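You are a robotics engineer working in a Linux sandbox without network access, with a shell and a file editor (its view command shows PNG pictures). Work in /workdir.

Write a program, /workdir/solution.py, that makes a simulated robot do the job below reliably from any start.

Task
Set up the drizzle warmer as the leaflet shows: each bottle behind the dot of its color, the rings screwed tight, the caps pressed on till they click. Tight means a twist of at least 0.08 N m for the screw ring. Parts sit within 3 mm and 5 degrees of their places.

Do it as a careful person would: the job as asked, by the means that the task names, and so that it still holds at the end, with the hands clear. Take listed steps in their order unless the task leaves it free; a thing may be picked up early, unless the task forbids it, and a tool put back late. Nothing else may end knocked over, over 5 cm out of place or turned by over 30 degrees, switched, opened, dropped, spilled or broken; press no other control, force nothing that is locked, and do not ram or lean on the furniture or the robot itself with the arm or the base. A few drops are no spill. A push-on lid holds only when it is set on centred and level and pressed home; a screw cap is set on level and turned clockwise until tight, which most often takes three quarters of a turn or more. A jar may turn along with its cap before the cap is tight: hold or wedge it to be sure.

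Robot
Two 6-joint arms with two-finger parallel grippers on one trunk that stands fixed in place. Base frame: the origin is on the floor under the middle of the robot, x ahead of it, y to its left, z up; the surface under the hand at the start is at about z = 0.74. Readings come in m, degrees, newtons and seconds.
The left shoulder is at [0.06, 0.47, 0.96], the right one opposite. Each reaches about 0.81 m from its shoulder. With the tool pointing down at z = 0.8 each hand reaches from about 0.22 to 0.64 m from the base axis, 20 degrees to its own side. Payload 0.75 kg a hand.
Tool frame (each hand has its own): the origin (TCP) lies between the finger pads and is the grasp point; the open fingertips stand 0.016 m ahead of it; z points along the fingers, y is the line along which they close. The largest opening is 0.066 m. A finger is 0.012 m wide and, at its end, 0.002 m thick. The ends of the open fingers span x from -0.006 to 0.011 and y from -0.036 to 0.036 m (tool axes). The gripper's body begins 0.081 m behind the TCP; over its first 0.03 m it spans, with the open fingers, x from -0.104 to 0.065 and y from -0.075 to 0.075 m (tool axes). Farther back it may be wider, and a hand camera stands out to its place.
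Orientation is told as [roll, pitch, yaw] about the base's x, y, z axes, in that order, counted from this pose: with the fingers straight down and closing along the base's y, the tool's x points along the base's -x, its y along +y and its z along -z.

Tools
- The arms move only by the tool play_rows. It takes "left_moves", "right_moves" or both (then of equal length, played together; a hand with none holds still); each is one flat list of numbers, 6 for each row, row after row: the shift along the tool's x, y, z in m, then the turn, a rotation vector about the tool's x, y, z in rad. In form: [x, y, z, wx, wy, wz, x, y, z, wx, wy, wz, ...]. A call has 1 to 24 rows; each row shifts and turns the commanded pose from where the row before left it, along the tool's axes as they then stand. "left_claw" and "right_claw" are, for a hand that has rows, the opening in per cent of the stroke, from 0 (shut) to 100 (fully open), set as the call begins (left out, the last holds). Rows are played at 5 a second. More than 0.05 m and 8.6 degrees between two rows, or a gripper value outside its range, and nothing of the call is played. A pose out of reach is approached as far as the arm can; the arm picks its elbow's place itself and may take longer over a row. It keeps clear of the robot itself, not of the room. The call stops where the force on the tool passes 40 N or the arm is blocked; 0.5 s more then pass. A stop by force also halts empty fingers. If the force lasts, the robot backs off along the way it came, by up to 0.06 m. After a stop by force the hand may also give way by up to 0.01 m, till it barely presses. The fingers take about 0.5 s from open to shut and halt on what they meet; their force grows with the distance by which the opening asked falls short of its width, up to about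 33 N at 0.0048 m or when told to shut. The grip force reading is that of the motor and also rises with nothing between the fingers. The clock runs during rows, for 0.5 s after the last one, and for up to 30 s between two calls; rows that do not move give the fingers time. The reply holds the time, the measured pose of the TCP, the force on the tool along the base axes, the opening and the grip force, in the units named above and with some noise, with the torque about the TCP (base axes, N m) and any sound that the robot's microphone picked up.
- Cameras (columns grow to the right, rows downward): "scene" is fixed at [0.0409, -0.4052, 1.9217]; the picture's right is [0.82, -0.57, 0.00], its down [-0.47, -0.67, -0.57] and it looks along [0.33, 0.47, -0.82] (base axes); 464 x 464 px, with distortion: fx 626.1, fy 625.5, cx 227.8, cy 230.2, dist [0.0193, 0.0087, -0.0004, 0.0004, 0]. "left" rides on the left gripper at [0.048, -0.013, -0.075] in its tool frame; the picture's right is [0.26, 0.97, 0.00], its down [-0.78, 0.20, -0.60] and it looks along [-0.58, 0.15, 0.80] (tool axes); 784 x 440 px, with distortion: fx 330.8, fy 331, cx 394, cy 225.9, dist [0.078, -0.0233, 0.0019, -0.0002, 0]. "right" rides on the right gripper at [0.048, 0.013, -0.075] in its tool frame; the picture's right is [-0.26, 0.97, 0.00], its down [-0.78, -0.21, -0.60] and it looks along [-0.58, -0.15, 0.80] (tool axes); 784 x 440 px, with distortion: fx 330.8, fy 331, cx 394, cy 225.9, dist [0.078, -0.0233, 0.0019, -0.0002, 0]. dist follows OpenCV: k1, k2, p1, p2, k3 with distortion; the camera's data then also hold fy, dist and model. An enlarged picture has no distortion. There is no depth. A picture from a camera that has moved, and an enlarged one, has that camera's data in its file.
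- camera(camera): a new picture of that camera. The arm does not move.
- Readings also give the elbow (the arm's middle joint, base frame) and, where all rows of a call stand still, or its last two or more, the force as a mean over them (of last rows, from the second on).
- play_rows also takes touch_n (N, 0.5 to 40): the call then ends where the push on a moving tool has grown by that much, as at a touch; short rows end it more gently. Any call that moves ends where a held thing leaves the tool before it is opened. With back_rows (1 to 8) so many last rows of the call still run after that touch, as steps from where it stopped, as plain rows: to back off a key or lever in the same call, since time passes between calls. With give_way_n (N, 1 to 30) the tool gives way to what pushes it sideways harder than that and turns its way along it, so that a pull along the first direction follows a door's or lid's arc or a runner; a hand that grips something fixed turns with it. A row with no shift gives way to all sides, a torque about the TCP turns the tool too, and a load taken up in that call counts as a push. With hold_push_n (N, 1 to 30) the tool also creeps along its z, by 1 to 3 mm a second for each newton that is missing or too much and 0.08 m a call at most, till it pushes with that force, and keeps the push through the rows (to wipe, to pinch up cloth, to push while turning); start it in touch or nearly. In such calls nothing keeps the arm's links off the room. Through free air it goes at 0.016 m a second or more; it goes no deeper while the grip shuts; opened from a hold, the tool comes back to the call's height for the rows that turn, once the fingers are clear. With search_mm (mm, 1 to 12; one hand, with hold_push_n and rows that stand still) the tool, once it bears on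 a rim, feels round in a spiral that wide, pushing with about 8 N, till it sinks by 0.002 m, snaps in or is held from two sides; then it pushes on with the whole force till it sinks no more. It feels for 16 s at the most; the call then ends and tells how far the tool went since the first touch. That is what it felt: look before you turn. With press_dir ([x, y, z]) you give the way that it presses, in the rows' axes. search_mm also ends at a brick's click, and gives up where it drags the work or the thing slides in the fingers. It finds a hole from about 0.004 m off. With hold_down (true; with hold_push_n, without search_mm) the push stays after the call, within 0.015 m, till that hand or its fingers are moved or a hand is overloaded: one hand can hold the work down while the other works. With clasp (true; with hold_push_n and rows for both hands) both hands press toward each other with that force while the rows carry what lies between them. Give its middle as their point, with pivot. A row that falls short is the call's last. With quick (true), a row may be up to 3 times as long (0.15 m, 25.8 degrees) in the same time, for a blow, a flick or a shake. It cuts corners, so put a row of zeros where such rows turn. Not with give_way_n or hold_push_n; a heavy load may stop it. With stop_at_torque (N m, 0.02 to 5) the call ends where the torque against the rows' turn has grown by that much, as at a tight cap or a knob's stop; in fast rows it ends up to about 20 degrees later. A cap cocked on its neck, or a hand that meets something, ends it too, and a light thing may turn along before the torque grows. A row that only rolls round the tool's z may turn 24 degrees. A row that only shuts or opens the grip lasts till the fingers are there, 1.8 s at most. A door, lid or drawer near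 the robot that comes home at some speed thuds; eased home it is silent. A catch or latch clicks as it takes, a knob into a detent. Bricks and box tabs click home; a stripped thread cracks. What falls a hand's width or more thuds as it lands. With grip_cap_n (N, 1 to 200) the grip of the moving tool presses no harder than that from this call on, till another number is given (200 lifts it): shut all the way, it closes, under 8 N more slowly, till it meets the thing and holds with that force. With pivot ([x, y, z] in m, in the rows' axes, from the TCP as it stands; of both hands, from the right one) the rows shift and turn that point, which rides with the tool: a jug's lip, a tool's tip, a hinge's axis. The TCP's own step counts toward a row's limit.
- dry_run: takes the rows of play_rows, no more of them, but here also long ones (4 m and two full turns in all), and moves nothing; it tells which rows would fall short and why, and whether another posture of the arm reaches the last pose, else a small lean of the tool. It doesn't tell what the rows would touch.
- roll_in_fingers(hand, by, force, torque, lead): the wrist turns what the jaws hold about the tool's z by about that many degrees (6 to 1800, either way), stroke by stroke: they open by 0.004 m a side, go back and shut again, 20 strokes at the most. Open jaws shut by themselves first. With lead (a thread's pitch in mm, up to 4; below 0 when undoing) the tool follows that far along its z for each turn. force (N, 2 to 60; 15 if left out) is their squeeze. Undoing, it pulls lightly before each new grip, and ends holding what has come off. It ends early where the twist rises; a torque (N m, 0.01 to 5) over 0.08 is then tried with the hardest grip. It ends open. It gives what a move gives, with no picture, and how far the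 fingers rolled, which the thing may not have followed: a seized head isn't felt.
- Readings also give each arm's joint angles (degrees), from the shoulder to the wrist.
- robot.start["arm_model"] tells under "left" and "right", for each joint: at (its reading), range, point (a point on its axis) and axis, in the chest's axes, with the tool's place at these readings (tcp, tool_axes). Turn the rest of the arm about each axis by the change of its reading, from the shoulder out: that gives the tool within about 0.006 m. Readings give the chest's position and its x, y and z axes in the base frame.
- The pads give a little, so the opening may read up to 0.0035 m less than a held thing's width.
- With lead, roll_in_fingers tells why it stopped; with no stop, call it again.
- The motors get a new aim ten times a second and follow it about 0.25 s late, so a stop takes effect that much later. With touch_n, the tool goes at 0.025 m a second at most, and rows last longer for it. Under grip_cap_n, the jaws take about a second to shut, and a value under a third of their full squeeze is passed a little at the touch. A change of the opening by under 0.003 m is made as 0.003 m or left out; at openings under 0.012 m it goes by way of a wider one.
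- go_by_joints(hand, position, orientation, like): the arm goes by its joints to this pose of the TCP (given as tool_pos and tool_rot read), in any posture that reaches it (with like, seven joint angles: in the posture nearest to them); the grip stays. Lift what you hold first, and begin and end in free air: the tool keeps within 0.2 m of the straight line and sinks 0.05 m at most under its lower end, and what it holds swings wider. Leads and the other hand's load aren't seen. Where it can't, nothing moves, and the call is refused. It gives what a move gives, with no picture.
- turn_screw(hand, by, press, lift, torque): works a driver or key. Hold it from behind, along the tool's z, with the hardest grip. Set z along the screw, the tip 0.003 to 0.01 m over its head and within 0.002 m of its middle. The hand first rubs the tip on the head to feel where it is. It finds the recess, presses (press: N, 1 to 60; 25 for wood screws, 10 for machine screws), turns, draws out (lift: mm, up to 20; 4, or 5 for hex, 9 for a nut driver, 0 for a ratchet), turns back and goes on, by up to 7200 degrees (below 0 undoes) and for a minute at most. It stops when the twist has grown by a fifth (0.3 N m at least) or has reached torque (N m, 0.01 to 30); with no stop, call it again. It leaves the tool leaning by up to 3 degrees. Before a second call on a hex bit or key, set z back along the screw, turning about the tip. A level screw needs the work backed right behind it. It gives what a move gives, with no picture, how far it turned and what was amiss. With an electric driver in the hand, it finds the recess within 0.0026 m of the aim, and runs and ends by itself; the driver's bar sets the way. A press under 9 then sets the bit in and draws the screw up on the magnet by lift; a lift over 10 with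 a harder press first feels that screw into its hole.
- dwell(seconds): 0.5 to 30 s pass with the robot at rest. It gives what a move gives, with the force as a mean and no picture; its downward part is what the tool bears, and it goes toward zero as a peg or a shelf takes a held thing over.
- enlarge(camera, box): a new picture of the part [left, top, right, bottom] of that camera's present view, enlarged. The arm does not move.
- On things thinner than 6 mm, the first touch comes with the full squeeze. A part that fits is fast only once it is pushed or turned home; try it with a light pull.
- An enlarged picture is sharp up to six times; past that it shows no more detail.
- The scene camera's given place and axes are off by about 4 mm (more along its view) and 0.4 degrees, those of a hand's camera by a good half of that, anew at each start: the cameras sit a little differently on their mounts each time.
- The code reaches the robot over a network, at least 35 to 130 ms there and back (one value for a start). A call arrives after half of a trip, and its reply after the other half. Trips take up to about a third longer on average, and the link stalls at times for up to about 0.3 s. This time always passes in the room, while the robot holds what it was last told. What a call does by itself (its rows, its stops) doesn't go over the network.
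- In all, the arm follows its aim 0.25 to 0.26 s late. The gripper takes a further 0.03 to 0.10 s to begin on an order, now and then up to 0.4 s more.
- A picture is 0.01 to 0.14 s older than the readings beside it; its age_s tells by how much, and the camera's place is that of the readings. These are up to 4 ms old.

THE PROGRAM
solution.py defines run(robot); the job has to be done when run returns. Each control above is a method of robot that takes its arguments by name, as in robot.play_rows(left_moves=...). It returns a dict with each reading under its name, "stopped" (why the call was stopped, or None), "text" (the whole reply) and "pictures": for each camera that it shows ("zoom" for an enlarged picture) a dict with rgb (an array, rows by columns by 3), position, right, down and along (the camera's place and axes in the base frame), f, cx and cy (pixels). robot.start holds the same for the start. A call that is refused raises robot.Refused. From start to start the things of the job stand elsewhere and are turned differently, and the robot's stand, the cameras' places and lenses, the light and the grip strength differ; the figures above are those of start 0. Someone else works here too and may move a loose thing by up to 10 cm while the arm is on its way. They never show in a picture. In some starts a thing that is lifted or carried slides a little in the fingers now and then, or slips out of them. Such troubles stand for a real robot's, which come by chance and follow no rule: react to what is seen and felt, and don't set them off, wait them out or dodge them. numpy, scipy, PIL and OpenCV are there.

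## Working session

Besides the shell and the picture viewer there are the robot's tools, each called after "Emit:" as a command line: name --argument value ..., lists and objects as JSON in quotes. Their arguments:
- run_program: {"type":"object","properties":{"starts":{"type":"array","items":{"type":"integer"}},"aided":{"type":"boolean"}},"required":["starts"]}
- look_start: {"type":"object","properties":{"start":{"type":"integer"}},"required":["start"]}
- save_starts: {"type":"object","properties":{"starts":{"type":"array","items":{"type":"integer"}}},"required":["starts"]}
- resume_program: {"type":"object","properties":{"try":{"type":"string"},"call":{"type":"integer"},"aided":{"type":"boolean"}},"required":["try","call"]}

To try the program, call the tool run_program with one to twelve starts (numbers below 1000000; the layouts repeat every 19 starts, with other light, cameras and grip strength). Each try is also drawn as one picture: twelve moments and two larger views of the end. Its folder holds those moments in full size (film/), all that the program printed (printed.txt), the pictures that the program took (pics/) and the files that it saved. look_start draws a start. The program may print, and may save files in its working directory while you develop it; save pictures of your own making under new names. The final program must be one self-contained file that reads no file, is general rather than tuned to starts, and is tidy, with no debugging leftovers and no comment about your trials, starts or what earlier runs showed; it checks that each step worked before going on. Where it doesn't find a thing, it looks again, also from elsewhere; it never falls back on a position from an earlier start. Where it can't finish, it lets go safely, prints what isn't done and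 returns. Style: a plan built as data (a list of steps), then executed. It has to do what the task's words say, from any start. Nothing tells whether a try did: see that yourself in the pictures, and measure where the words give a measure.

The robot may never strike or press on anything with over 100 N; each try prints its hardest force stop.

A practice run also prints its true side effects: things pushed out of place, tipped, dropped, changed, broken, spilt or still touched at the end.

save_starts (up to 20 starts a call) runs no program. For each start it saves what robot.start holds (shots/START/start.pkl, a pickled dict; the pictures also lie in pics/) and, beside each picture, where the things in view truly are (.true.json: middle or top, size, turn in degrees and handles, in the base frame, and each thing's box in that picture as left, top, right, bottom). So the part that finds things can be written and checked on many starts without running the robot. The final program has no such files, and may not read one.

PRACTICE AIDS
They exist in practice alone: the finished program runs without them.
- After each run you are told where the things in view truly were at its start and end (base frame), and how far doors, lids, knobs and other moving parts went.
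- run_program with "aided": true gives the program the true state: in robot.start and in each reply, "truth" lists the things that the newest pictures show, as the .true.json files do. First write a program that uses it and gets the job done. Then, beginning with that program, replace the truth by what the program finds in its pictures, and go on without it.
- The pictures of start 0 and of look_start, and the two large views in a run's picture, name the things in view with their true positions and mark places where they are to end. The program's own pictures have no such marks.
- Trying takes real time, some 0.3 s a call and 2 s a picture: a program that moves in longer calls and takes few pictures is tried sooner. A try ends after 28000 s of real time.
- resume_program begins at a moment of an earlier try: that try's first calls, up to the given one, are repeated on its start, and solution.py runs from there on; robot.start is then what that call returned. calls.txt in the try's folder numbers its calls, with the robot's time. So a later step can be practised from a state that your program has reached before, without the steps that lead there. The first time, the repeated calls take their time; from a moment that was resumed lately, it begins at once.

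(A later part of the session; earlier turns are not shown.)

```bash
cd /workdir && cat src/70_job.py src/90_run.py
```

```text
# ---------------------------------------------------------------------------------------------
# The steps of the job
# ---------------------------------------------------------------------------------------------

# Heights of the parts' feet: on the warmer, above the table; on a bottle, above the bottle's foot.
WARMER_TOP, LINER_SEAT, COVER_SEAT, BOTTLE_SEAT, PROBE_SEAT = np.array([50, 16, 53.5, 20, 20]) * MM
NOZZLE_SEAT, RING_START, RING_SEAT, CAP_SEAT = np.array([102, 98.8, 93, 126.7]) * MM
LINER_TOP, NECK_TOP, NOZZLE_TOP = LINER_SEAT + 46 * MM, BOTTLE.height, NOZZLE_SEAT + NOZZLE.height
NECK, SPOUT = Shape(*BOTTLE.lofts[1:]), Shape(*NOZZLE.lofts[1:])
MOUTH = Shape(Loft([(20, 8), (50, 8)], at=PROBE_HOLE), WARMER.lofts[2])
TRIES = 5
# Where to aim, in mm along and across the hand, when an insertion has missed.
FEELING_ROUND = np.array([(0, 0), (0, 0), (1.2, 0), (-1.2, 0), (0, 1.2)]) * MM
RING_GRIP, TIGHT = 15, 0.13
SWING_STEP, SLOW_STEP, BOTTLE_PLAY = np.array([5, 3, 7]) * DEG
LOOSE_TURNING, FULL_TURNING, MOST_TURNING = np.array([850, 1150, 2000]) * DEG


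def raised(pose, height):
    return pose @ frame(Z * height)


def hover(world, arm, pose):
    """Holds the part above a pose, so that the camera sees past it to what lies there."""
    tool = arm.load.tool_for(pose)
    step = -tool[:3, :3] @ [18 * MM, 0, 30 * MM]
    world.travel(arm, shifted(tool, np.r_[step[:2], max(step[2], 28 * MM)]))


def tip_in(arm, rim, half, tilts, way, push, deep, end):
    """Brings a boxy part into (way 1) or over (way -1) a rim: one corner first, then the rest.

    `rim` is the part's pose with its foot level with the rim; the other arguments are in mm and degrees.
    """
    load, sides = arm.load, np.sign((arm.shoulder - rim[:3, 3]) @ rim[:3, :2])
    corner = np.r_[sides * half, 0] * MM
    pitch, roll = rim[:3, 1] * sides[0] * tilts[0] * DEG, -rim[:3, 0] * sides[1] * tilts[1] * DEG

    def tool(spin, toward_corner, height):
        step = np.r_[sides * way * toward_corner, height] * MM
        return load.tool_for(shifted(swung(rim, apply(rim, corner), spin), rim[:3, :3] @ step))

    top = tool(pitch + roll, -3, 16)
    arm.settle(tool(pitch + roll, -3, 3), top, apply(load.hold, corner), MM)
    arm.drop(tool(pitch + roll, -3, -deep), top)
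    arm.through([tool(spin, np.array(push), -deep) for spin in (pitch + roll, roll, np.zeros(3))])
    arm.through([tool(np.zeros(3), 0, -end)], 4 * MM)


def set_on(arm, pose, deep, attempt):
    """Lowers a round part onto a pose and `deep` beyond it."""
    forward = -unit(arm.here[:3, 0] * [1, 1, 0])
    goal = shifted(arm.load.tool_for(pose), FEELING_ROUND[attempt] @ [forward, np.cross(Z, forward)])
    top = shifted(goal, Z * 14 * MM)
    arm.settle(shifted(goal, Z * 3 * MM), top, arm.load.hold[:3, 3])
    arm.drop(shifted(goal, -Z * deep), top)


def short_of(arm, seat):
    """How far the held part is above its seat."""
    return arm.load.thing.pose[2, 3] - seat[2, 3]


class Job:
    def __init__(self, robot):
        self.world = World(robot)
        self.stacks = [{} for _ in SLOT_X]

    def one(self, name):
        thing = self.world.all(name)[0]
        if thing.lost:
            self.world.find_again(thing)
        return thing

    def loose(self, name):
        return [thing for thing in self.world.all(name) if not thing.placed]

    def solids(self, but=()):
        """What may hide some of the warmer and its contents."""
        held = [arm.load.thing for arm in self.world.arms if arm.load]
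        return [thing.solid for thing in self.world.things
                if (thing.placed or thing in held) and thing.kind.name != "liner" and thing not in but]

    def finish(self, arm, seat, slot=None):
        """Lets go of a part that has reached its seat."""
        thing = arm.load.thing
        let_go(arm)
        thing.pose, thing.placed = seat, True
        if slot is not None:
            self.stacks[slot][thing.kind.name] = thing
        return thing

    # -- looking

    def survey(self):
        world = self.world
        views = world.photograph()
        world.take_stock(views)
        for kind in KINDS.values():
            world.things += [Thing(kind, flat(0.4, 0.2, TABLE), 0) for _ in range(kind.count - len(world.all(kind.name)))]
        world.things = [thing for thing in world.things if len(thing.kind.holds) or thing.kind.name == "warmer"
                        or thing.support > thing.kind.sure]
        for thing in sorted(world.things, key=lambda thing: -thing.support):
            if thing.support < thing.kind.sure:
                world.find_again(thing)
        world.match_colours(views)

    def sight_warmer(self, views):
        warmer = self.one("warmer")
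        fit = Fit(WARMER, warmer.pose, views, on_table(warmer, 1.5), self.solids())
        if fit.support < SEEN * warmer.kind.sure:
            warmer.lost = True
            raise Setback("the warmer is not where it was")
        self.world.relocate(warmer, fit.pose)
        return fit.pose

    def sight_cover(self, views):
        cover = self.one("cover")
        fit = Fit(COVER, cover.pose, views, freedoms((1.5, 1.5, 0.3), (0, 0, 0.5)), self.solids([cover]))
        if fit.support < SEEN * cover.kind.sure:
            self.one("warmer").lost = True
            raise Setback("the cover is not where it was")
        cover.pose = fit.pose

    def sight_top(self, slot, view):
        """Finds the top of a bottle, or of the nozzle on it, and returns the bottle's pose."""
        stack = self.stacks[slot]
        own = stack.get("nozzle", stack["bottle"])
        shape = SPOUT if "ring" in stack else NOZZLE if "nozzle" in stack else NECK
        fit = Fit(shape, own.pose, [view], freedoms((1.5, 1.5, 0.2)), self.solids([own, stack["bottle"]]))
        if fit.support < SEEN * own.kind.sure:
            self.one("warmer").lost = True
            raise Setback(f"the top of bottle {slot + 1} is not where it was")
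        step = (fit.pose - own.pose)[:3, 3] * [1, 1, 0]
        for thing in stack.values():
            thing.pose = shifted(thing.pose, step)
        return stack["bottle"].pose

    def aim_at_top(self, arm, slot, level):
        """Looks at the held part and the bottle's top in one picture; returns the bottle's pose."""
        over = raised(self.stacks[slot]["bottle"].pose, level)
        hover(self.world, arm, over)
        view = arm.look(np.vstack([arm.load.thing.points, over[:3, 3] - Z * 15 * MM]), 16 * MM)
        check_hold(arm, view)
        return self.sight_top(slot, view)

    def look_over(self, slot):
        """Looks at a bottle from three sides; returns the fit of every part of its stack, and its yaw."""
        world, stack = self.world, self.stacks[slot]
        bottle, solids = stack["bottle"], self.solids(stack.values()) + [self.one("warmer").solid]
        views = world.examine(apply(bottle.pose, Z * (RING_SEAT + 8 * MM)), 0.04, 3, world.arms[:1])
        fits = {}
        for name, thing in stack.items():
            freedom = freedoms((1.5, 1.5, 1), (0.5, 0.5, 4)) if thing is bottle else freedoms((1.5, 1.5, 3), (2, 2, 0))
            others = solids + [other.solid for other in stack.values() if other is not thing]
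            fits[name] = Fit(thing.kind.shape, thing.pose, views, freedom, others)
            if thing is bottle:
                singles = [Fit(BOTTLE, fits[name].pose, [view], freedoms((0.6, 0.6, 0.6), (0, 0, 3)), others) for view in views]
        yaws = [wrap(yaw_of(fit.pose) - yaw_of(self.one("cover").pose), np.pi / 2) for fit in (fits["bottle"], *singles)]
        return fits, float(np.median(yaws))

    # -- liner, cover and bottles

    def put_liner(self):
        world = self.world
        arm = bring(world, world.all("liner"), raised(self.one("warmer").pose, LINER_SEAT + 12 * MM), 0.04)
        for _ in range(TRIES):
            rim = raised(self.one("warmer").pose, WARMER_TOP)
            world.travel(arm, shifted(arm.load.tool_for(rim), Z * 0.03 + unit((arm.shoulder - rim[:3, 3]) * [1, 0, 0]) * 0.04))
            view = arm.look()
            check_hold(arm, view)
            warmer = self.sight_warmer([view])
            tip_in(arm, raised(warmer, WARMER_TOP), (115, 25), (2.5, 10), 1, (1.2, 2), 5, 12)
            seat = raised(warmer, LINER_SEAT)
            tips = apply(arm.load.tool_for(seat), [FINGERTIP + side * Y * STROKE / 2 for side in (1, -1)])
            early = max(TABLE + WARMER_TOP + 2 * MM - tips[:, 2].min(), 0)
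            arm.lower(arm.load.tool_for(raised(seat, early or -2 * MM)), arm.load.hold[:3, 3], 6 * MM, 8 * MM)
            if short_of(arm, seat) < early + 2.5 * MM:
                self.finish(arm, seat)
                return
            arm.lift(0.05)
        raise Setback("the liner does not go into the well")

    def put_cover(self):
        world = self.world
        arm = bring(world, world.all("cover"), raised(self.one("warmer").pose, COVER_SEAT), 0.03, world.all("liner"))
        for _ in range(TRIES):
            world.travel(arm, shifted(arm.load.tool_for(raised(self.one("warmer").pose, LINER_TOP)), Z * 0.04))
            view = arm.look()
            check_hold(arm, view)
            warmer = self.sight_warmer([view])
            tip_in(arm, raised(warmer, LINER_TOP), (116, 26), (2, 9), -1, (1.2, 2), 5, 7)
            seat = raised(warmer, COVER_SEAT)
            arm.lower(arm.load.tool_for(raised(seat, -4 * MM)), arm.load.hold[:3, 3], 6 * MM, 8 * MM)
            check_hold(arm)
            if short_of(arm, seat) < 2 * MM and lean_of(arm.load.thing.pose) < 1.5 * DEG:
                self.finish(arm, seat)
                return
            arm.lift(0.03)
        raise Setback("the cover does not go onto the liner")

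    def bottle_seat(self, slot):
        return self.one("cover").pose @ flat(SLOT_X[slot] * MM, 0, BOTTLE_SEAT - COVER_SEAT)

    def clear_parts(self):
        """Brings forward the small parts that could not be reached once the bottles stand in the warmer."""
        world = self.world
        later = [Thing(KINDS[name], raised(self.bottle_seat(slot), level)) for slot in range(len(SLOT_X))
                 for name, level in (("bottle", 0), ("ring", RING_SEAT), ("cap", CAP_SEAT))]
        for name in ("nozzle", "ring", "cap", "thermometer"):
            for thing in self.loose(name):
                if thing.lost:
                    world.find_again(thing)
                move = world.clearing_move(thing, later)
                if move and np.isfinite(move.cost):
                    take(world, move)
                    set_down(world, move.arm, move.target, move.station)

    def put_bottle(self, slot):
        world = self.world
        self.one("warmer")
        bottles = [bottle for bottle in world.all("bottle") if bottle.slot == slot]
        arm = bring(world, bottles, self.bottle_seat(slot), 0.06)
        depth = COVER_SEAT + COVER.height - BOTTLE_SEAT
        for _ in range(TRIES):
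            hover(world, arm, raised(self.bottle_seat(slot), depth))
            check_hold(arm)
            self.sight_cover([arm.look()])
            seat = self.bottle_seat(slot)
            tip_in(arm, raised(seat, depth), (18, 18), (7, 7), 1, (1.5, 1.5), 4, 12)
            arm.lower(arm.load.tool_for(raised(seat, -2 * MM)), arm.load.hold[:3, 3], 6 * MM, 10 * MM)
            if short_of(arm, seat) < 2.5 * MM:
                self.finish(arm, seat, slot)
                return
            arm.lift(0.03)
        raise Setback(f"bottle {slot + 1} does not go into its hole")

    # -- nozzles, rings and caps

    def bring_to_bottle(self, name, slot, level):
        self.one("warmer")
        stack = self.stacks[slot]
        return bring(self.world, self.loose(name), raised(stack["bottle"].pose, level), 0.045, list(stack.values()))

    def put_nozzle(self, slot):
        arm = self.bring_to_bottle("nozzle", slot, NOZZLE_SEAT)
        for attempt in range(TRIES):
            bottle = self.aim_at_top(arm, slot, NECK_TOP)
            seat = raised(bottle, NOZZLE_SEAT)
            set_on(arm, raised(bottle, NECK_TOP), 7 * MM, attempt)
            if short_of(arm, seat) < 4 * MM:
                arm.slide(-Z * 4 * MM)
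            if short_of(arm, seat) < 2.5 * MM:
                self.finish(arm, seat, slot)
                self.look_over(slot)
                return
            arm.lift(0.02)
        raise Setback(f"no nozzle goes onto bottle {slot + 1}")

    def put_ring(self, slot):
        stack = self.stacks[slot]
        if "ring" not in stack:
            self.lay_ring(slot)
        self.screw_ring(slot)
        self.square_bottle(slot)

    def lay_ring(self, slot):
        arm = self.bring_to_bottle("ring", slot, RING_START)
        for attempt in range(TRIES):
            bottle = self.aim_at_top(arm, slot, NOZZLE_TOP)
            seat = raised(bottle, RING_START)
            set_on(arm, raised(bottle, NOZZLE_TOP), 28 * MM, attempt)
            arm.lower(arm.load.tool_for(raised(seat, -2 * MM)), arm.load.hold[:3, 3], 4 * MM, 3 * MM)
            if short_of(arm, seat) < 2.5 * MM:
                self.finish(arm, seat, slot)
                return
            arm.lift(0.045)
        raise Setback(f"no ring goes onto bottle {slot + 1}")

    def swing(self, slot):
        """Tool poses round a bottle's ring, in clockwise order, at the least pitch that leaves room to turn."""
        arm, stack = self.world.arms[0], self.stacks[slot]
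        centre = stack["ring"].middle
        terrain = self.world.terrain(list(stack.values()))
        yaws = heading(centre - arm.shoulder) - np.arange(-30, 31) * SWING_STEP
        options = []
        for pitch in np.arange(0, 46, PITCH_STEP) * DEG:
            poses = np.array([hand_pose(centre, yaw, pitch) for yaw in yaws])
            poses = poses @ frame(-(FINGERTIP - 4 * MM * Z) if pitch else -(FINGERTIP - 5 * MM * Z) * Z)
            runs, _ = ndimage.label(pose_costs(arm, poses, opening_for(2 * RING.radius), terrain, 0.02) < 6 + 3 * pitch)
            if runs.any():
                longest = poses[runs == np.bincount(runs[runs > 0]).argmax()]
                options.append((min(len(longest), 24) - pitch / DEG / 3, longest))
        if not options:
            raise Setback(f"the hand cannot turn round bottle {slot + 1}")
        return max(options, key=lambda option: option[0])[1]

    def reach_ring(self, slot, share):
        """Brings the open fingers down round a ring, at some share of the swing; returns the swing from there."""
        arm, stack = self.world.arms[0], self.stacks[slot]
        arm.grip(opening_for(2 * RING.radius))
        poses = self.swing(slot)
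        first = int(share * len(poses))
        self.world.travel(arm, shifted(poses[first], Z * 0.07))
        before = stack["bottle"].pose
        step = (self.sight_top(slot, arm.look(stack["nozzle"].points, 14 * MM)) - before)[:3, 3]
        poses = np.array([shifted(pose, step) for pose in poses[first:]])
        arm.settle(poses[0], shifted(poses[0], Z * 0.015), FINGERTIP, 0.8 * MM)
        arm.rest()
        return poses

    def turn_through(self, poses, step=ROW_SPIN, **options):
        """Turns the hand round a ring; returns False if the turn was cut short."""
        arm = self.world.arms[0]
        if poses[0][2, 2] < -0.999:
            arm.spin(sum(wrap(yaw_of(a) - yaw_of(b)) for a, b in zip([arm.here, *poses], poses)), step, **options)
        else:
            arm.follow([arm.readings_for(pose) for pose in poses], **options)
        return not arm.reply["stopped"]

    def turn_by(self, slot, angle, **options):
        """Turns the hand slowly about a bottle's axis."""
        arm, axis = self.world.arms[0], self.stacks[slot]["bottle"].middle
        shares = np.linspace(0, 1, int(abs(angle) / SLOW_STEP) + 2)[1:]
        return self.turn_through([swung(arm.here, axis, Z * angle * share) for share in shares], SLOW_STEP, **options)

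    def hold_ring(self, slot, force):
        arm = self.world.arms[0]
        arm.grip(0, force, rows=6)
        if abs(arm.opening - 2 * RING.radius) > 4 * MM:
            raise Setback(f"the fingers did not close on the ring of bottle {slot + 1}")

    def release_ring(self):
        self.world.arms[0].grip(opening_for(2 * RING.radius), rows=2)

    def stroke(self, slot, poses, turned, idle):
        """Turns the held ring through some poses; returns whether it has twice resisted being turned on."""
        arm = self.world.arms[0]
        for first in range(0, len(poses), 14):
            step = 15 * DEG if turned + first * SWING_STEP < LOOSE_TURNING else SLOW_STEP
            if not self.turn_through(poses[first:first + 14], step, stop_at_torque=TIGHT):
                arm.rest()
                return not self.turn_by(slot, -14 * DEG, stop_at_torque=TIGHT) or arm.twist > idle + TIGHT
            if arm.twist > idle + TIGHT:
                return True
        return False

    def screw_ring(self, slot):
        """Turns the ring down its thread until it resists; the bottle, dragged along, is turned back."""
        arm, stack = self.world.arms[0], self.stacks[slot]
        poses = self.reach_ring(slot, 0)
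        self.turn_by(slot, -SWING_STEP)
        idle, turned = arm.twist, 0.0
        while turned < MOST_TURNING:
            sweep = np.arange(len(poses)) * SWING_STEP
            sunk = np.minimum((turned + sweep) / FULL_TURNING, 1) * (RING_START - RING_SEAT)
            path = [shifted(pose, -Z * depth) for pose, depth in zip(poses, sunk)]
            miss = arm.miss(path[1], FINGERTIP)
            if norm(miss) > 0.8 * MM:
                arm.slide(0.7 * miss)
            self.hold_ring(slot, RING_GRIP * max(turned / FULL_TURNING, 1))
            arm.slide(-Z * (sunk[-1] - sunk[0]), [1])
            if self.stroke(slot, path[2:], turned, idle):
                arm.rest()
                self.turn_by(slot, BOTTLE_PLAY)
                self.release_ring()
                arm.lift(0.065)
                stack["ring"].pose = raised(stack["bottle"].pose, RING_SEAT)
                return
            self.release_ring()
            reached = max(int(np.argmin([abs(wrap(yaw_of(pose) - yaw_of(arm.here))) for pose in poses])), 2)
            self.turn_through([shifted(pose, -Z * sunk[reached]) for pose in poses[reached:0:-1]])
            turned += max(sweep[reached - 1], 30 * DEG)
        raise Setback(f"the ring of bottle {slot + 1} does not come tight")

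    def square_bottle(self, slot):
        """Turns a bottle by its tight ring until it stands square in its hole."""
        for _ in range(3):
            _, yaw = self.look_over(slot)
            if abs(yaw) < 3 * DEG:
                return
            self.reach_ring(slot, 0.5)
            self.turn_by(slot, -np.sign(yaw) * SLOW_STEP)
            self.hold_ring(slot, RING_GRIP)
            self.turn_by(slot, -np.clip(yaw, -BOTTLE_PLAY, BOTTLE_PLAY))
            self.release_ring()
            self.world.arms[0].lift(0.065)

    def put_cap(self, slot):
        arm = self.bring_to_bottle("cap", slot, CAP_SEAT)
        for attempt in range(TRIES):
            bottle = self.aim_at_top(arm, slot, NOZZLE_TOP)
            seat = raised(bottle, CAP_SEAT)
            set_on(arm, raised(bottle, NOZZLE_TOP), 5 * MM, attempt)
            if short_of(arm, raised(bottle, NOZZLE_TOP)) < -2 * MM:
                self.press_cap(arm, arm.load.tool_for(seat))
                self.finish(arm, seat, slot)
                self.look_over(slot)
                return
            arm.lift(0.02)
        raise Setback(f"no cap goes onto bottle {slot + 1}")

    def press_cap(self, arm, goal):
        """Presses straight down, harder and harder, until the cap clicks."""
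        for _ in range(12):
            miss = difference(goal, arm.here)
            aim = nudged(arm.aim, np.r_[0.7 * miss[:2], -3 * MM, 0.5 * miss[3:]])
            if not arm.play([aim]) or "heard" in arm.reply["text"]:
                break
        return "heard" in arm.reply["text"]

    # -- thermometer

    def put_thermometer(self):
        world = self.world
        hole = flat(PROBE_HOLE[0] * MM, PROBE_HOLE[1] * MM, 0)
        arm = bring(world, world.all("thermometer"), raised(self.one("warmer").pose @ hole, PROBE_SEAT), 0.045)
        helper, load = next(other for other in world.arms if other is not arm), arm.load
        for attempt in range(TRIES):
            mouth = raised(self.one("warmer").pose @ hole, WARMER_TOP)
            world.travel(arm, load.tool_for(raised(mouth, 14 * MM)))
            views = world.examine(mouth[:3, 3] + Z * 0.04, 0.06, 2, [helper])
            world.park(helper)
            lever = load.thing.pose[:3, 3] - apply(arm.here, FINGERTIP)
            fit = Fit(PROBE, load.thing.pose, views, freedoms((2, 1.5, 2), (1.5, 4, 1.5), arm.here[:3, :3], lever))
            if fit.support < SEEN * load.thing.kind.sure:
                raise Setback("the thermometer cannot be made out between the fingers")
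            load.hold = inverse(arm.here) @ fit.pose
            warmer = Fit(MOUTH, self.sight_warmer(views), views, freedoms((1, 1, 0.2)), self.solids()).pose
            mouth, seat = raised(warmer @ hole, WARMER_TOP), raised(warmer @ hole, PROBE_SEAT)
            set_on(arm, mouth, 6 * MM, attempt)
            if short_of(arm, mouth) < -3.5 * MM:
                arm.lower(load.tool_for(raised(seat, -20 * MM)), load.hold[:3, 3], 5 * MM, 6 * MM)
                self.finish(arm, load.thing.pose)
                return
            arm.lift(0.015)
        raise Setback("the thermometer does not go into its hole")


# ---------------------------------------------------------------------------------------------
# The plan, in the leaflet's order
# ---------------------------------------------------------------------------------------------

Step = collections.namedtuple("Step", "title action arguments", defaults=[()])
SLOTS = range(len(SLOT_X))
PLAN = [
    Step("look over the table", Job.survey),
    Step("liner into the well", Job.put_liner),
    Step("cover onto the liner", Job.put_cover),
    Step("hemmed-in parts to the front", Job.clear_parts),
    *[Step(f"bottle behind dot {slot + 1}", Job.put_bottle, (slot,)) for slot in SLOTS],
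    *[Step(f"nozzle onto bottle {slot + 1}", Job.put_nozzle, (slot,)) for slot in SLOTS],
    *[Step(f"ring screwed tight on bottle {slot + 1}", Job.put_ring, (slot,)) for slot in SLOTS],
    *[Step(f"cap pressed onto bottle {slot + 1}", Job.put_cap, (slot,)) for slot in SLOTS],
    Step("thermometer into its hole", Job.put_thermometer),
]
ATTEMPTS = 6


def attempt(job, step):
    """Tries a step once; after a setback the hands are freed for whatever comes next."""
    try:
        step.action(job, *step.arguments)
        return True
    except Setback as setback:
        print(f"{step.title}: {setback}")
    for _ in range(3):
        try:
            free_hands(job.world)
            break
        except Setback as setback:
            print(f"freeing the hands: {setback}")
    return False


def work_off(job, plan):
    """Like steps may wait for each other, but the next sort waits for them all. Returns what is undone."""
    undone = list(plan)
    for _, steps in itertools.groupby(plan, key=lambda step: step.action):
        steps = list(steps)
        for step in steps * ATTEMPTS:
            if step in undone and attempt(job, step):
                undone.remove(step)
        if any(step in undone for step in steps):
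            break
    return undone


def run(robot):
    job = Job(robot)
    undone = work_off(job, PLAN)
    for arm in job.world.arms:
        job.world.park(arm)
    print("Not done: " + "; ".join(step.title for step in undone) if undone else "The warmer is set up.")
```

```bash
cd /workdir && cat src/50_terrain.py src/55_route.py src/60_world.py
```

```text
# ---------------------------------------------------------------------------------------------
# Keeping clear of things
# ---------------------------------------------------------------------------------------------

AREA = Grid((0.16, -0.36), (0.8, 0.8), 1.25 * MM)
REACHES = np.array([0, 1, 2, 3, 5, 8, 12, 18, 26])
FAR = REACHES[-1] * AREA.cell


def lattice(*axes):
    return np.array(list(itertools.product(*axes))) * MM


FINGER_POINTS = np.vstack([
    lattice(np.linspace(np.interp(z, (-71, -48, 16.4), (-31, -24, -0.9)), np.interp(z, (-50, -37, 16.4), (28, 20, 9.4)), 4),
            (np.interp(z, (-48, 16.4), (6, 0)), np.interp(z, (-48, 16.4), (29, 2))), [z])
    for z in (16.4, 13, 9, 4, -2, -9, -17, -26, -36, -47, -58, -70)])
PALM_POINTS = np.vstack([
    lattice((-31, -11, 9, 28), np.linspace(-80, 80, 9), (-72, -100)),
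    lattice((28, 48, 68), (-25, -8, 8, 25), (-68, -95)),
    lattice(np.linspace(-120, -45, 5), (-35, -12, 12, 35), (-95, -145)),
    lattice((-35, 0, 35), (-35, 35), np.linspace(-120, -225, 5)),
    lattice((-40, 40), [0], np.linspace(-120, -225, 5))])
PALM_PAD, FOREARM_PAD, SWEEP_GAP = 1 * MM, 40 * MM, 16 * MM
TRUNK_FRONT, TRUNK_HEIGHT = 0.186, 98


def arm_points(arm, poses, opening, load=np.zeros((0, 3))):
    """Points on load, fingers, palm and forearm for every tool pose, and how thickly each is padded."""
    finger = FINGER_POINTS + Y * opening / 2
    hand = np.vstack([load, finger, finger * [1, -1, 1], PALM_POINTS])
    wrists, shares = arm.wrist(poses)[:, None], np.linspace(0, 1, 12)[:, None]
    forearm = wrists + shares * (arm.elbow(arm.joints(poses))[:, None] - wrists)
    pads = np.repeat([0, PALM_PAD, FOREARM_PAD], [len(load) + 2 * len(finger), len(PALM_POINTS), len(shares)])
    return np.hstack([hand @ poses[:, :3, :3].transpose(0, 2, 1) + poses[:, None, :3, 3], forearm]), pads


class Terrain:
    """A map of how high things stand (in mm), from the robot's trunk to the wall on its left."""

    def __init__(self, clutter, things, wall):
        heights, self.wall = clutter.copy(), wall
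        heights[AREA.floor[..., 0] < TRUNK_FRONT] = TRUNK_HEIGHT
        for thing in things:
            points = thing.points
            tops = np.ceil((points[:, 2] - TABLE) / MM)
            corners = np.rint((points[:, :2] - AREA.low) / AREA.cell * 8).astype(np.int32)
            own = np.zeros_like(heights)
            for top in np.arange(tops.max(), 0, -3)[::-1]:
                cv2.fillConvexPoly(own, cv2.convexHull(corners[tops > top - 3]), int(top), shift=3)
            heights = np.maximum(heights, own)
        layers = []
        for step in range(1, REACHES[-1] + 1):
            heights = cv2.dilate(heights, cv2.getStructuringElement(cv2.MORPH_CROSS if step % 3 else cv2.MORPH_RECT, (3, 3)))
            if step in REACHES:
                layers.append(heights)
        self.layers = np.stack(layers, -1)

    def gaps(self, points, wall_slack=0.0):
        """Distance from points to the nearest thing; beyond FAR only the height above things counts."""
        rows, columns = AREA.cells(points)
        gaps, tallest = self.wall + wall_slack - points[..., 1], self.layers[rows, columns, -1]
        near = (tallest > 0) & (points[..., 2] < TABLE + tallest * MM + 2 * FAR)
        tops = self.layers[rows[near], columns[near]]
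        above = np.maximum(points[near][:, 2:] - TABLE - tops * MM, 0)
        gaps[near] = np.minimum(gaps[near], np.where(tops > 0, np.hypot(REACHES[:-1] * AREA.cell, above), 1).min(1))
        return gaps

    def room(self, arm, poses, opening):
        """For every tool pose, the arm's least clearance; that of the palm counts only half."""
        points, pads = arm_points(arm, poses, opening)
        points[..., 2] -= np.maximum(pads - PALM_PAD, 0)
        floor = points[..., 2] - TABLE
        floor = np.where(pads > 0, floor, np.where(floor > 0.8 * MM, 1, 0))
        return ((np.minimum(self.gaps(points), floor) - np.minimum(pads, PALM_PAD)) * np.where(pads > 0, 0.55, 1)).min(1)

    def passable(self, arm, poses):
        """Whether the arm, as it is loaded, can sweep through these poses."""
        points, pads = arm_points(arm, poses, arm.opening, *([arm.load.points] if arm.load else []))
        points[..., 2] -= np.maximum(pads - PALM_PAD, 0)
        gaps = np.minimum(self.gaps(points, SWEEP_GAP), points[..., 2] - TABLE)
        return (gaps - np.minimum(pads, PALM_PAD)).min() > SWEEP_GAP


# ---------------------------------------------------------------------------------------------
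# Choosing grasps, and where to set a part down in between when no single grasp will do
# ---------------------------------------------------------------------------------------------

SLACK = 12 * MM
STEEPEST = 53 * DEG
HOP_COST = 4.0


def opening_for(width):
    return min(width + SLACK, STROKE)


def strain(arm, poses):
    """How awkward every tool pose is for the arm; infinite if it is out of reach."""
    q = arm.joints(poses) - arm.errors[:6]
    margins = np.minimum(q - JOINT_LOW, JOINT_HIGH - q)
    cost = (np.maximum(1 - margins / (25 * DEG), 0) ** 2).sum(1) * 2 + 0.15 * (q[:, [3, 5]] ** 2).sum(1)
    return np.where(margins.min(1) > 0, cost, np.inf)


def pose_costs(arm, poses, opening, terrain, rise):
    """What it costs to come straight down from `rise` onto every tool pose; near a failed one, more."""
    tilt = np.arccos(np.clip(-poses[:, 2, 2], -1, 1))
    raised = poses + frame(Z * rise) - np.eye(4)
    cost = np.maximum(strain(arm, poses), strain(arm, raised)) + (tilt / (35 * DEG)) ** 2
    for failed in arm.shunned:
        cost += 8 * np.exp(-((poses - failed) ** 2 * [3, 3, 3, 1000]).sum((1, 2)))
    fine = np.isfinite(cost)
    if fine.any():
        room = terrain.room(arm, poses[fine], opening)
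        cost[fine] += np.where(room > 0, (np.maximum(9 * MM - room, 0) / (3.5 * MM)) ** 2, np.inf)
    return cost


class Choices:
    """For a part at one pose: the best hold of every family for every arm, and what it costs."""

    def __init__(self, arms, kind, pose, terrain, rise):
        self.pose = pose
        tools = pose @ kind.tools
        level = (-tools[:, 2, 2] > np.cos(STEEPEST)) & (abs(tools[:, 2, 1]) < np.sin(abs(wrap(kind.leans, np.pi / 2)) + 5 * DEG))
        costs = np.full((len(arms), len(tools)), np.inf)
        for cost, arm in zip(costs, arms):
            for width in set(kind.widths[level]):
                some = level & (kind.widths == width)
                cost[some] = pose_costs(arm, tools[some], opening_for(width), terrain, rise)
        by_family = costs[:, kind.families]
        self.cost = by_family.min(2)
        self.hold = kind.families[np.arange(len(kind.families)), by_family.argmin(2)]


class Move:
    """One pick and put: `hold` takes the part; held as `final` is, it is to come to `target`.

    `station` is the pose in which it then comes to rest, or None if the target is its seat.
    """

    def __init__(self, thing, arm, hold, final, target, cost, station=None):
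        self.thing, self.arm, self.hold, self.final = thing, arm, hold, final
        self.target, self.cost, self.station = target, cost, station


def route(arms, thing, start, finish, stations=(), may_arrive=True):
    """The first move on the cheapest way from `start` to `finish` (Choices), by way of any stations.

    At a station a part may be let go leaning by one pitch step; it then rocks onto its foot.
    """
    kind = thing.kind
    holding, makeshift, pitch = np.array([(hold.grip.cost, hold.grip.makeshift, hold.pitch)
                                          for hold in (kind.holds[k] for k in kind.families[:, 0])]).T
    arrive = finish.cost + np.where(makeshift, np.inf, (pitch / (22 * DEG)) ** 2 + (pitch / (38 * DEG)) ** 6)
    ways = np.full((*arrive.shape, 1), np.inf)
    if stations:
        picks = np.array([station.cost for station in stations])
        puts = picks[..., kind.neighbours] + [0, 1.5, 1.5]
        for _ in range(3):
            ahead = (picks + holding + np.minimum(arrive, ways.min(2))).min((1, 2))
            ways = (puts + ahead[:, None, None, None] + HOP_COST).transpose(1, 2, 0, 3).reshape(*arrive.shape, -1)
    totals = start.cost + holding + np.array([arrive + (0 if may_arrive else np.inf), ways.min(2)])
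    stops, a, family = np.unravel_index(totals.argmin(), totals.shape)
    hold = kind.holds[start.hold[a, family]]
    if not stops:
        return Move(thing, arms[a], hold, kind.holds[finish.hold[a, family]], finish.pose, totals.min())
    index, step = divmod(ways[a, family].argmin(), 3)
    station = stations[index]
    put = kind.holds[station.hold[a, kind.neighbours[family, step]]]
    final = next(h for h in (kind.holds[k] for k in kind.families[family]) if h.facing == put.facing)
    return Move(thing, arms[a], hold, final, station.pose @ put.tool @ inverse(final.tool), totals.min(), station.pose)


# ---------------------------------------------------------------------------------------------
# The work place: what is where, and moving about in it
# ---------------------------------------------------------------------------------------------

# Tool poses (x, y, z; yaw, tilt, lean in degrees) that show the whole table and exercise all joints.
SURVEY = {
    "left": [(0.26, 0.12, 1.08, -90, -20, 20), (0.30, 0.26, 1.00, -30, -20, 0), (0.26, 0.26, 1.04, 0, -10, -10),
             (0.30, 0.44, 1.00, -10, -10, -20), (0.44, 0.34, 1.04, 10, -20, 0), (0.48, 0.08, 1.08, 70, -10, -20),
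             (0.48, 0.32, 1.04, 90, -20, -20), (0.50, 0.46, 1.04, 100, -10, 10), (0.32, 0.54, 1.00, 10, -10, 10),
             (0.56, 0.57, 1.08, -90, -20, 0), (0.60, 0.38, 1.05, -120, -20, 0), (0.56, 0.20, 1.08, -150, -20, 20),
             (0.48, 0.18, 1.08, -150, -20, 0), (0.26, 0.57, 1.00, -90, -10, 0)],
    "right": [(0.54, -0.30, 1.06, 110, 10, 0), (0.48, -0.24, 1.04, 140, -10, 10), (0.48, -0.12, 1.04, 160, -20, 0),
              (0.38, -0.22, 1.08, 100, -10, -10), (0.26, -0.20, 1.00, 80, 0, 0), (0.36, -0.08, 1.00, 40, 0, -15),
              (0.26, 0.02, 1.00, 0, -10, 10), (0.44, -0.06, 1.08, -50, -20, 20)]}
PARKING = np.array([0.22, 0, 0.1])
CLUTTER_HEIGHT = 48
WALL_GAP = 0.03
SEEN = 0.62


def colour_at(views, point, radius):
    """Median log colour of a level disc, relative to the table's tint."""
    disc = point + lattice(*[(-0.6, -0.2, 0.2, 0.6)] * 2, [0]) * radius / MM
    colours = []
    for view in best_views(views, point, 4):
        u, v = np.clip(np.rint(view.project(disc)), 0, view.size - 1).astype(int).T
        colours.append(np.median(log_colours(view)[v, u], axis=0) - view.arm.table_tint)
    return np.median(colours, axis=0) if colours else np.zeros(3)


class World:
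    def __init__(self, robot):
        self.arms = [Arm(robot, side) for side in SURVEY]
        self.things, self.wall = [], np.inf
        self.clutter, self.table = np.zeros(AREA.shape, np.uint16), np.ones(AREA.shape, bool)

    def all(self, name):
        return [thing for thing in self.things if thing.kind.name == name]

    def terrain(self, without=(), arm=None, more=()):
        """What is in the way; for an arm, that includes the other one unless it is parked."""
        heights = self.clutter.copy()
        for other in self.arms:
            if arm not in (None, other) and not other.parked:
                points, pads = arm_points(other, other.here[None], other.opening)
                for point, pad, row, column in zip(points[0], pads + 0.025, *AREA.cells(points[0])):
                    cv2.circle(heights, (int(column), int(row)), int(pad / AREA.cell), 1000, -1)
        held = [other.load.thing for other in self.arms if other.load]
        return Terrain(heights, [thing for thing in (*self.things, *more) if not thing.lost and thing not in (*without, *held)], self.wall)

    # -- moving about

    def way(self, arm, goal):
        """Tool poses that lead up, across and down to a goal, no higher than need be."""
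        terrain, start = self.terrain(arm=arm), arm.here
        for detour, height in itertools.product((0, 0.12, 0.2), np.arange(min(start[2, 3], goal[2, 3]), 1.15, 0.02)):
            up, over = (shifted(pose, Z * max(height - pose[2, 3], 0)) for pose in (start, goal))
            aside = [shifted(pose, -Y * max(pose[1, 3] + detour - self.wall, 0)) for pose in (up, over)]
            stops = [arm.within_reach(pose) for pose in (up, *aside, over)]
            postures = np.array([arm.readings_for(pose) for pose in stops])
            sweep = np.vstack([np.linspace(a, b, int(abs(b - a).max() / (4 * DEG)) + (4 if norm(b - a) else 1))
                               for a, b in zip(postures, postures[1:])])
            if terrain.passable(arm, np.array([arm.tool_pose(q, arm.errors) for q in sweep])):
                return stops
        raise Setback(f"the {arm.side} arm finds no free way")

    def travel(self, arm, goal):
        for other in self.arms:
            if other is not arm and not other.load:
                self.park(other)
        self.carry_on(arm, goal)

    def carry_on(self, arm, goal):
        goal = arm.within_reach(goal)
        up, *across = self.way(arm, goal)
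        arm.parked = False
        if up[2, 3] > arm.here[2, 3] + 4 * MM:
            arm.move(up)
        for last, stop in zip([up] + across, across):
            if norm(difference(stop, last)) > 1e-6 and not arm.go(arm.readings_for(stop)):
                raise Setback(f"the {arm.side} arm was stopped on its way: {arm.reply['stopped']}")
        if goal[2, 3] < across[-1][2, 3] - 4 * MM:
            arm.move(goal)

    def park(self, arm):
        if not arm.parked:
            if arm.here[2, 3] < 1.0:
                arm.move(arm.within_reach(shifted(arm.here, Z * (1.0 - arm.here[2, 3]))))
            parking = hand_pose(arm.shoulder + PARKING, 0)
            if arm.here[1, 3] > self.wall - 0.15:
                arm.go(arm.readings_for(arm.within_reach(shifted(arm.here, Y * (self.wall - 0.15 - arm.here[1, 3])))))
            arm.go(arm.readings_for(parking))
            arm.parked = True

    # -- taking stock

    def photograph(self):
        views = []
        for arm in self.arms[::-1]:
            self.park(arm)
        for arm in self.arms:
            arm.grip(STROKE)
            arm.parked = False
            for x, y, z, yaw, tilt, lean in SURVEY[arm.side]:
                arm.jump(arm.joints(frame((x, y, z), turn(Z * yaw * DEG) @ turn(X * lean * DEG) @ turn(-Y * tilt * DEG) @ DOWN)))
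                views.append(arm.look())
            self.park(arm)
        return views

    def take_stock(self, views):
        """Calibrates the arms on the views and finds the kit in them."""
        for arm in self.arms:
            arm.finger_sights = []
            arm.sight_fingers([view for view in views if view.arm is arm][:8])
        for gate, slack in ((8 * DEG, 20), (0.5 * DEG, 2)):
            points, sightings = feature_tracks(views, gate)
            adjust_bundle(self.arms, views, points, sightings, slack=slack)
        for arm in self.arms:
            arm.table_tint = table_tint([view for view in views if view.arm is arm])
        self.things = []
        self.find_kinds(Search(views, AREA), ("warmer", "cover", "liner", "stand", "bottle", "ring"))
        marked = [thing for thing in self.things if len(thing.kind.marks) and thing.support > thing.kind.sure]
        marks, mark_sightings = landmark_tracks(marked, views)
        everything, heights = np.vstack([points, marks]), [TABLE + m[2] for thing in marked for m in thing.kind.marks]
        misses = adjust_bundle(self.arms, views, everything,
                               np.vstack([sightings, mark_sightings + [0, len(points), 0, 0, 0]]), heights, slack=3)
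        for thing in self.things:
            thing.pose[2, 3] = TABLE
            thing.pose = Fit(thing.kind.shape, thing.pose, best_views(views, thing.middle, 6), on_table(thing, 3)).pose
        self.find_kinds(self.search_table(views), ("cap", "thermometer", "nozzle"))
        firm = np.bincount(sightings[:, 1].astype(int), misses[:len(sightings)] > 1.5) == 0
        self.map_clutter(views, everything[:len(points)][firm])

    def find_kinds(self, search, names):
        for kind in (KINDS[name] for name in names):
            self.things += search.find(kind, self.things, kind.count, kind.rests[:2 if kind.name == "cap" else 1])

    def search_table(self, views):
        """A search of the whole table that leaves out bulky things which are no part of the kit."""
        search = Search(views, AREA)
        taken = np.any([AREA.under(thing, 12 * MM) for thing in self.things], axis=0)
        search.rule_out(AREA.grown(AREA.grown((search.bare < 0.3) & ~taken, -28 * MM), 36 * MM))
        return search

    def map_clutter(self, views, points):
        """Finds the table's edges and whatever else stands on it; tall things are taken as slopes."""
        bare, seen = bare_map(views, AREA, self.things)
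        clear = AREA.grown(AREA.grown((bare > 0.8) & (seen > 0.1), -15 * MM), 15 * MM)
        rows, columns = (np.nonzero(clear.mean(axis) > 0.12)[0] for axis in (1, 0))
        self.table = np.zeros(AREA.shape, bool)
        self.table[:rows.max(), columns.min():] = True
        self.wall = AREA.floor[rows.max(), 0, 1] + WALL_GAP
        foreign = (bare < 0.3) & (seen > 0.1) & AREA.grown(self.table, -8 * MM)
        blobs, count = ndimage.label(AREA.grown(AREA.grown(foreign, -12 * MM), 14 * MM))
        self.clutter = (ndimage.binary_fill_holes(blobs) * CLUTTER_HEIGHT).astype(np.uint16)
        high = points[points[:, 2] > TABLE + 0.025]
        for label in range(1, count + 1):
            own = high[blobs[AREA.cells(high)] == label]
            if len(own) > 15 and np.percentile(own[:, 2], 80) > TABLE + CLUTTER_HEIGHT * MM:
                weights = np.ones(len(own))
                for _ in range(8):
                    plane = np.linalg.lstsq(np.c_[own[:, :2], np.ones(len(own))] * weights[:, None], own[:, 2] * weights)[0]
                    weights = 1 / np.hypot(own[:, :2] @ plane[:2] + plane[2] - own[:, 2], 5 * MM)
                cells = AREA.grown(blobs == label, 6 * MM)
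                self.clutter[cells] = np.clip((AREA.floor[cells][:, :2] @ plane[:2] + plane[2] - TABLE) / MM + 12, 12, 290)

    def match_colours(self, views):
        """Gives every bottle the slot behind the dot that is most like the dot on its top."""
        bottles, warmer = self.all("bottle"), self.all("warmer")[0]
        dots = np.array([colour_at(views, apply(warmer.pose, np.array([x, DOT_Y, 50]) * MM), DOT_RADIUS * MM) for x in SLOT_X])
        tops = np.array([colour_at(views, apply(bottle.pose, Z * BOTTLE.height), 4 * MM) for bottle in bottles])
        gaps = np.linalg.norm((tops - tops.mean(0))[:, None] - (dots - dots.mean(0)), axis=2)
        for bottle, slot in zip(bottles, min(itertools.permutations(range(4)), key=lambda p: gaps[range(4), p].sum())):
            bottle.slot = slot

    # -- looking closer

    def examine(self, point, radius, count=3, arms=None):
        """Views of the surroundings of a point, from directions as different as can be reached."""
        best = None
        for arm in arms or [arm for arm in self.arms if not arm.load]:
            terrain = self.terrain(arm=arm if arms else None)
            turns = np.array([hand_pose(np.zeros(3), yaw * DEG, tilt * DEG)
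                              for yaw in range(0, 360, 15) for tilt in (-18, -3, 12, 27)] * 3)
            spans = np.repeat([0.14 + radius, 0.2 + radius, 0.28 + radius], len(turns) // 3)
            cameras = turns @ arm.mount
            rays = cameras[:, :3, 2]
            poses = turns.copy()
            poses[:, :3, 3] = point - rays * spans[:, None] - cameras[:, :3, 3]
            costs = strain(arm, poses) + 12 * spans + 4 * np.maximum(0.7 + rays[:, 2], 0)
            fine = np.isfinite(costs)
            if fine.any():
                sight = point - rays[fine, None] * np.linspace(0.045, 0.2, 20)[:, None]
                costs[fine] += np.where(terrain.room(arm, poses[fine], STROKE) > 13 * MM, 0, np.inf)
                costs[fine] += 4 * (terrain.gaps(sight).min(1) < 5 * MM)
            chosen, total = [], 0.0
            for _ in range(count):
                apart = np.arccos(np.clip((rays @ rays[chosen].T).max(1, initial=0), -1, 1))
                worth = 6 * np.minimum(apart, 1) - costs
                chosen.append(worth.argmax())
                total += worth.max()
            if np.isfinite(total) and (best is None or total > best[0]):
                best = (total, arm, sorted(poses[chosen], key=lambda pose: arm.joints(pose)[5]))
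        if best is None:
            raise Setback("no camera can be brought near enough")
        _, arm, poses = best
        views = []
        for pose in poses:
            self.travel(arm, pose)
            if arm.opening < STROKE - 3 * MM:
                arm.grip(STROKE)
            views.append(arm.look(point, radius))
        return views

    def inspect(self, thing, point):
        """Looks for a thing close round a point; notes its pose and returns True if it is there."""
        shape = thing.kind.shape
        radius = max(shape.radius, shape.height / 2) + 18 * MM
        views = self.examine(np.r_[point[:2], TABLE + shape.height / 3], radius, 4)
        grid = Grid(point - radius, point + radius, AREA.cell if radius > 0.05 else 0.7 * MM)
        found = Search(views, grid).find(thing.kind, self.others(thing), 1)
        if not found or found[0].support < SEEN * thing.kind.sure + 0.05:
            return False
        self.relocate(thing, found[0].pose)
        thing.support = 1.0
        return True

    def others(self, thing):
        return [other for other in self.things if other is not thing and not other.lost
                and not (other.placed and thing.kind.name == "warmer")]

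    def relocate(self, thing, pose):
        """Notes a thing's new pose; what is set up in the warmer goes along with it."""
        if thing.kind.name == "warmer":
            for other in self.things:
                if other.placed:
                    other.pose = pose @ inverse(thing.pose) @ other.pose
        thing.pose, thing.lost = pose, False

    def find_again(self, thing):
        """Looks for a thing where it was, then round about, then all over the table."""
        last, kind = thing.middle, thing.kind
        thing.lost = True
        if self.inspect(thing, last):
            return
        reach = 0.12 + max(kind.shape.radius, kind.shape.height / 2)
        for wide in (False, True):
            if wide:
                search = self.search_table(self.photograph())
            else:
                views = self.examine(np.r_[last[:2], TABLE], 0.13, 5)
                search = Search(views, Grid(last - reach, last + reach, AREA.cell))
            for guess in search.find(kind, self.others(thing), 3):
                if guess.support > SEEN * kind.sure and self.inspect(thing, guess.middle):
                    return
        raise Setback(f"a {kind.name} is nowhere to be seen")

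    def free_spots(self, thing, count=16):
        """Places with room to set a thing down, those that both arms reach well first."""
        need = max(thing.kind.shape.radius, thing.kind.shape.height / 2 * (thing.kind.name == "thermometer")) + 18 * MM
        spots = AREA.floor[AREA.grown(self.table, -need)][::7]
        room = ~AREA.grown(self.terrain([thing]).layers[..., 0] > 0, need)
        spots = spots[room[AREA.cells(spots)]]
        middle = np.c_[np.full(len(spots), 0.34), np.clip(spots[:, 1], -0.02, 0.06)]
        chosen = []
        spots = spots[np.argsort(np.linalg.norm((spots[:, :2] - middle) * [1, 0.6], axis=1))]
        while len(spots) and len(chosen) < count:
            chosen.append(spots[0])
            spots = spots[np.linalg.norm(spots - spots[0], axis=1) > 0.06]
        return chosen

    def stations(self, thing, any_way=False):
        """Choices for every place and way in which a thing may be set down in between."""
        kind, terrain = thing.kind, self.terrain([thing])
        standing = [rest for rest in kind.rests if rest[2, 2] > 0.9]
        lying = [rest for rest in kind.rests if abs(rest[2, 2]) < 0.9 and (any_way or thing.pose[2, 2] < 0.9)]
        yaws = np.arange(0, 2 * np.pi, 30 * DEG)
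        upright_yaws = yaws[:6] if kind.shape.radius > 0.1 else yaws[:1]
        rests = [flat(0, 0, 0, yaw) @ rest for some, turns in ((standing, upright_yaws), (lying, yaws))
                 for rest in some for yaw in turns]
        return [Choices(self.arms, kind, shifted(rest, spot), terrain, 0.04)
                for spot in self.free_spots(thing) for rest in rests]

    def best_move(self, things, seat, rise, bearers=()):
        """The cheapest first move that brings one of some like things toward a seat."""
        kind = things[0].kind
        finish = Choices(self.arms, kind, seat, self.terrain([*things, *bearers]), rise)
        starts = [Choices(self.arms, kind, thing.pose, self.terrain([thing]), 0.05) for thing in things]
        moves = [route(self.arms, thing, start, finish) for thing, start in zip(things, starts)]
        least = 3 * finish.cost.min() + HOP_COST
        if min(move.cost for move in moves) > least:
            easiest = int(np.argmin([start.cost.min() + 3 * lean_of(thing.pose) for thing, start in zip(things, starts)]))
            moves.append(route(self.arms, things[easiest], starts[easiest], finish, self.stations(things[easiest])))
        return min(moves, key=lambda move: move.cost)

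    def clearing_move(self, thing, later):
        """The move that brings a thing to the front, if the things `later` would get in the way of it."""
        now = Choices(self.arms, thing.kind, thing.pose, self.terrain([thing]), 0.05)
        then = Choices(self.arms, thing.kind, thing.pose, self.terrain([thing, *self.all("bottle")], more=later), 0.05)
        if then.cost.min() > now.cost.min() + HOP_COST / 2:
            stations = self.stations(thing)
            return route(self.arms, thing, now, min(stations, key=lambda s: s.cost[0].min()), stations, False)
```

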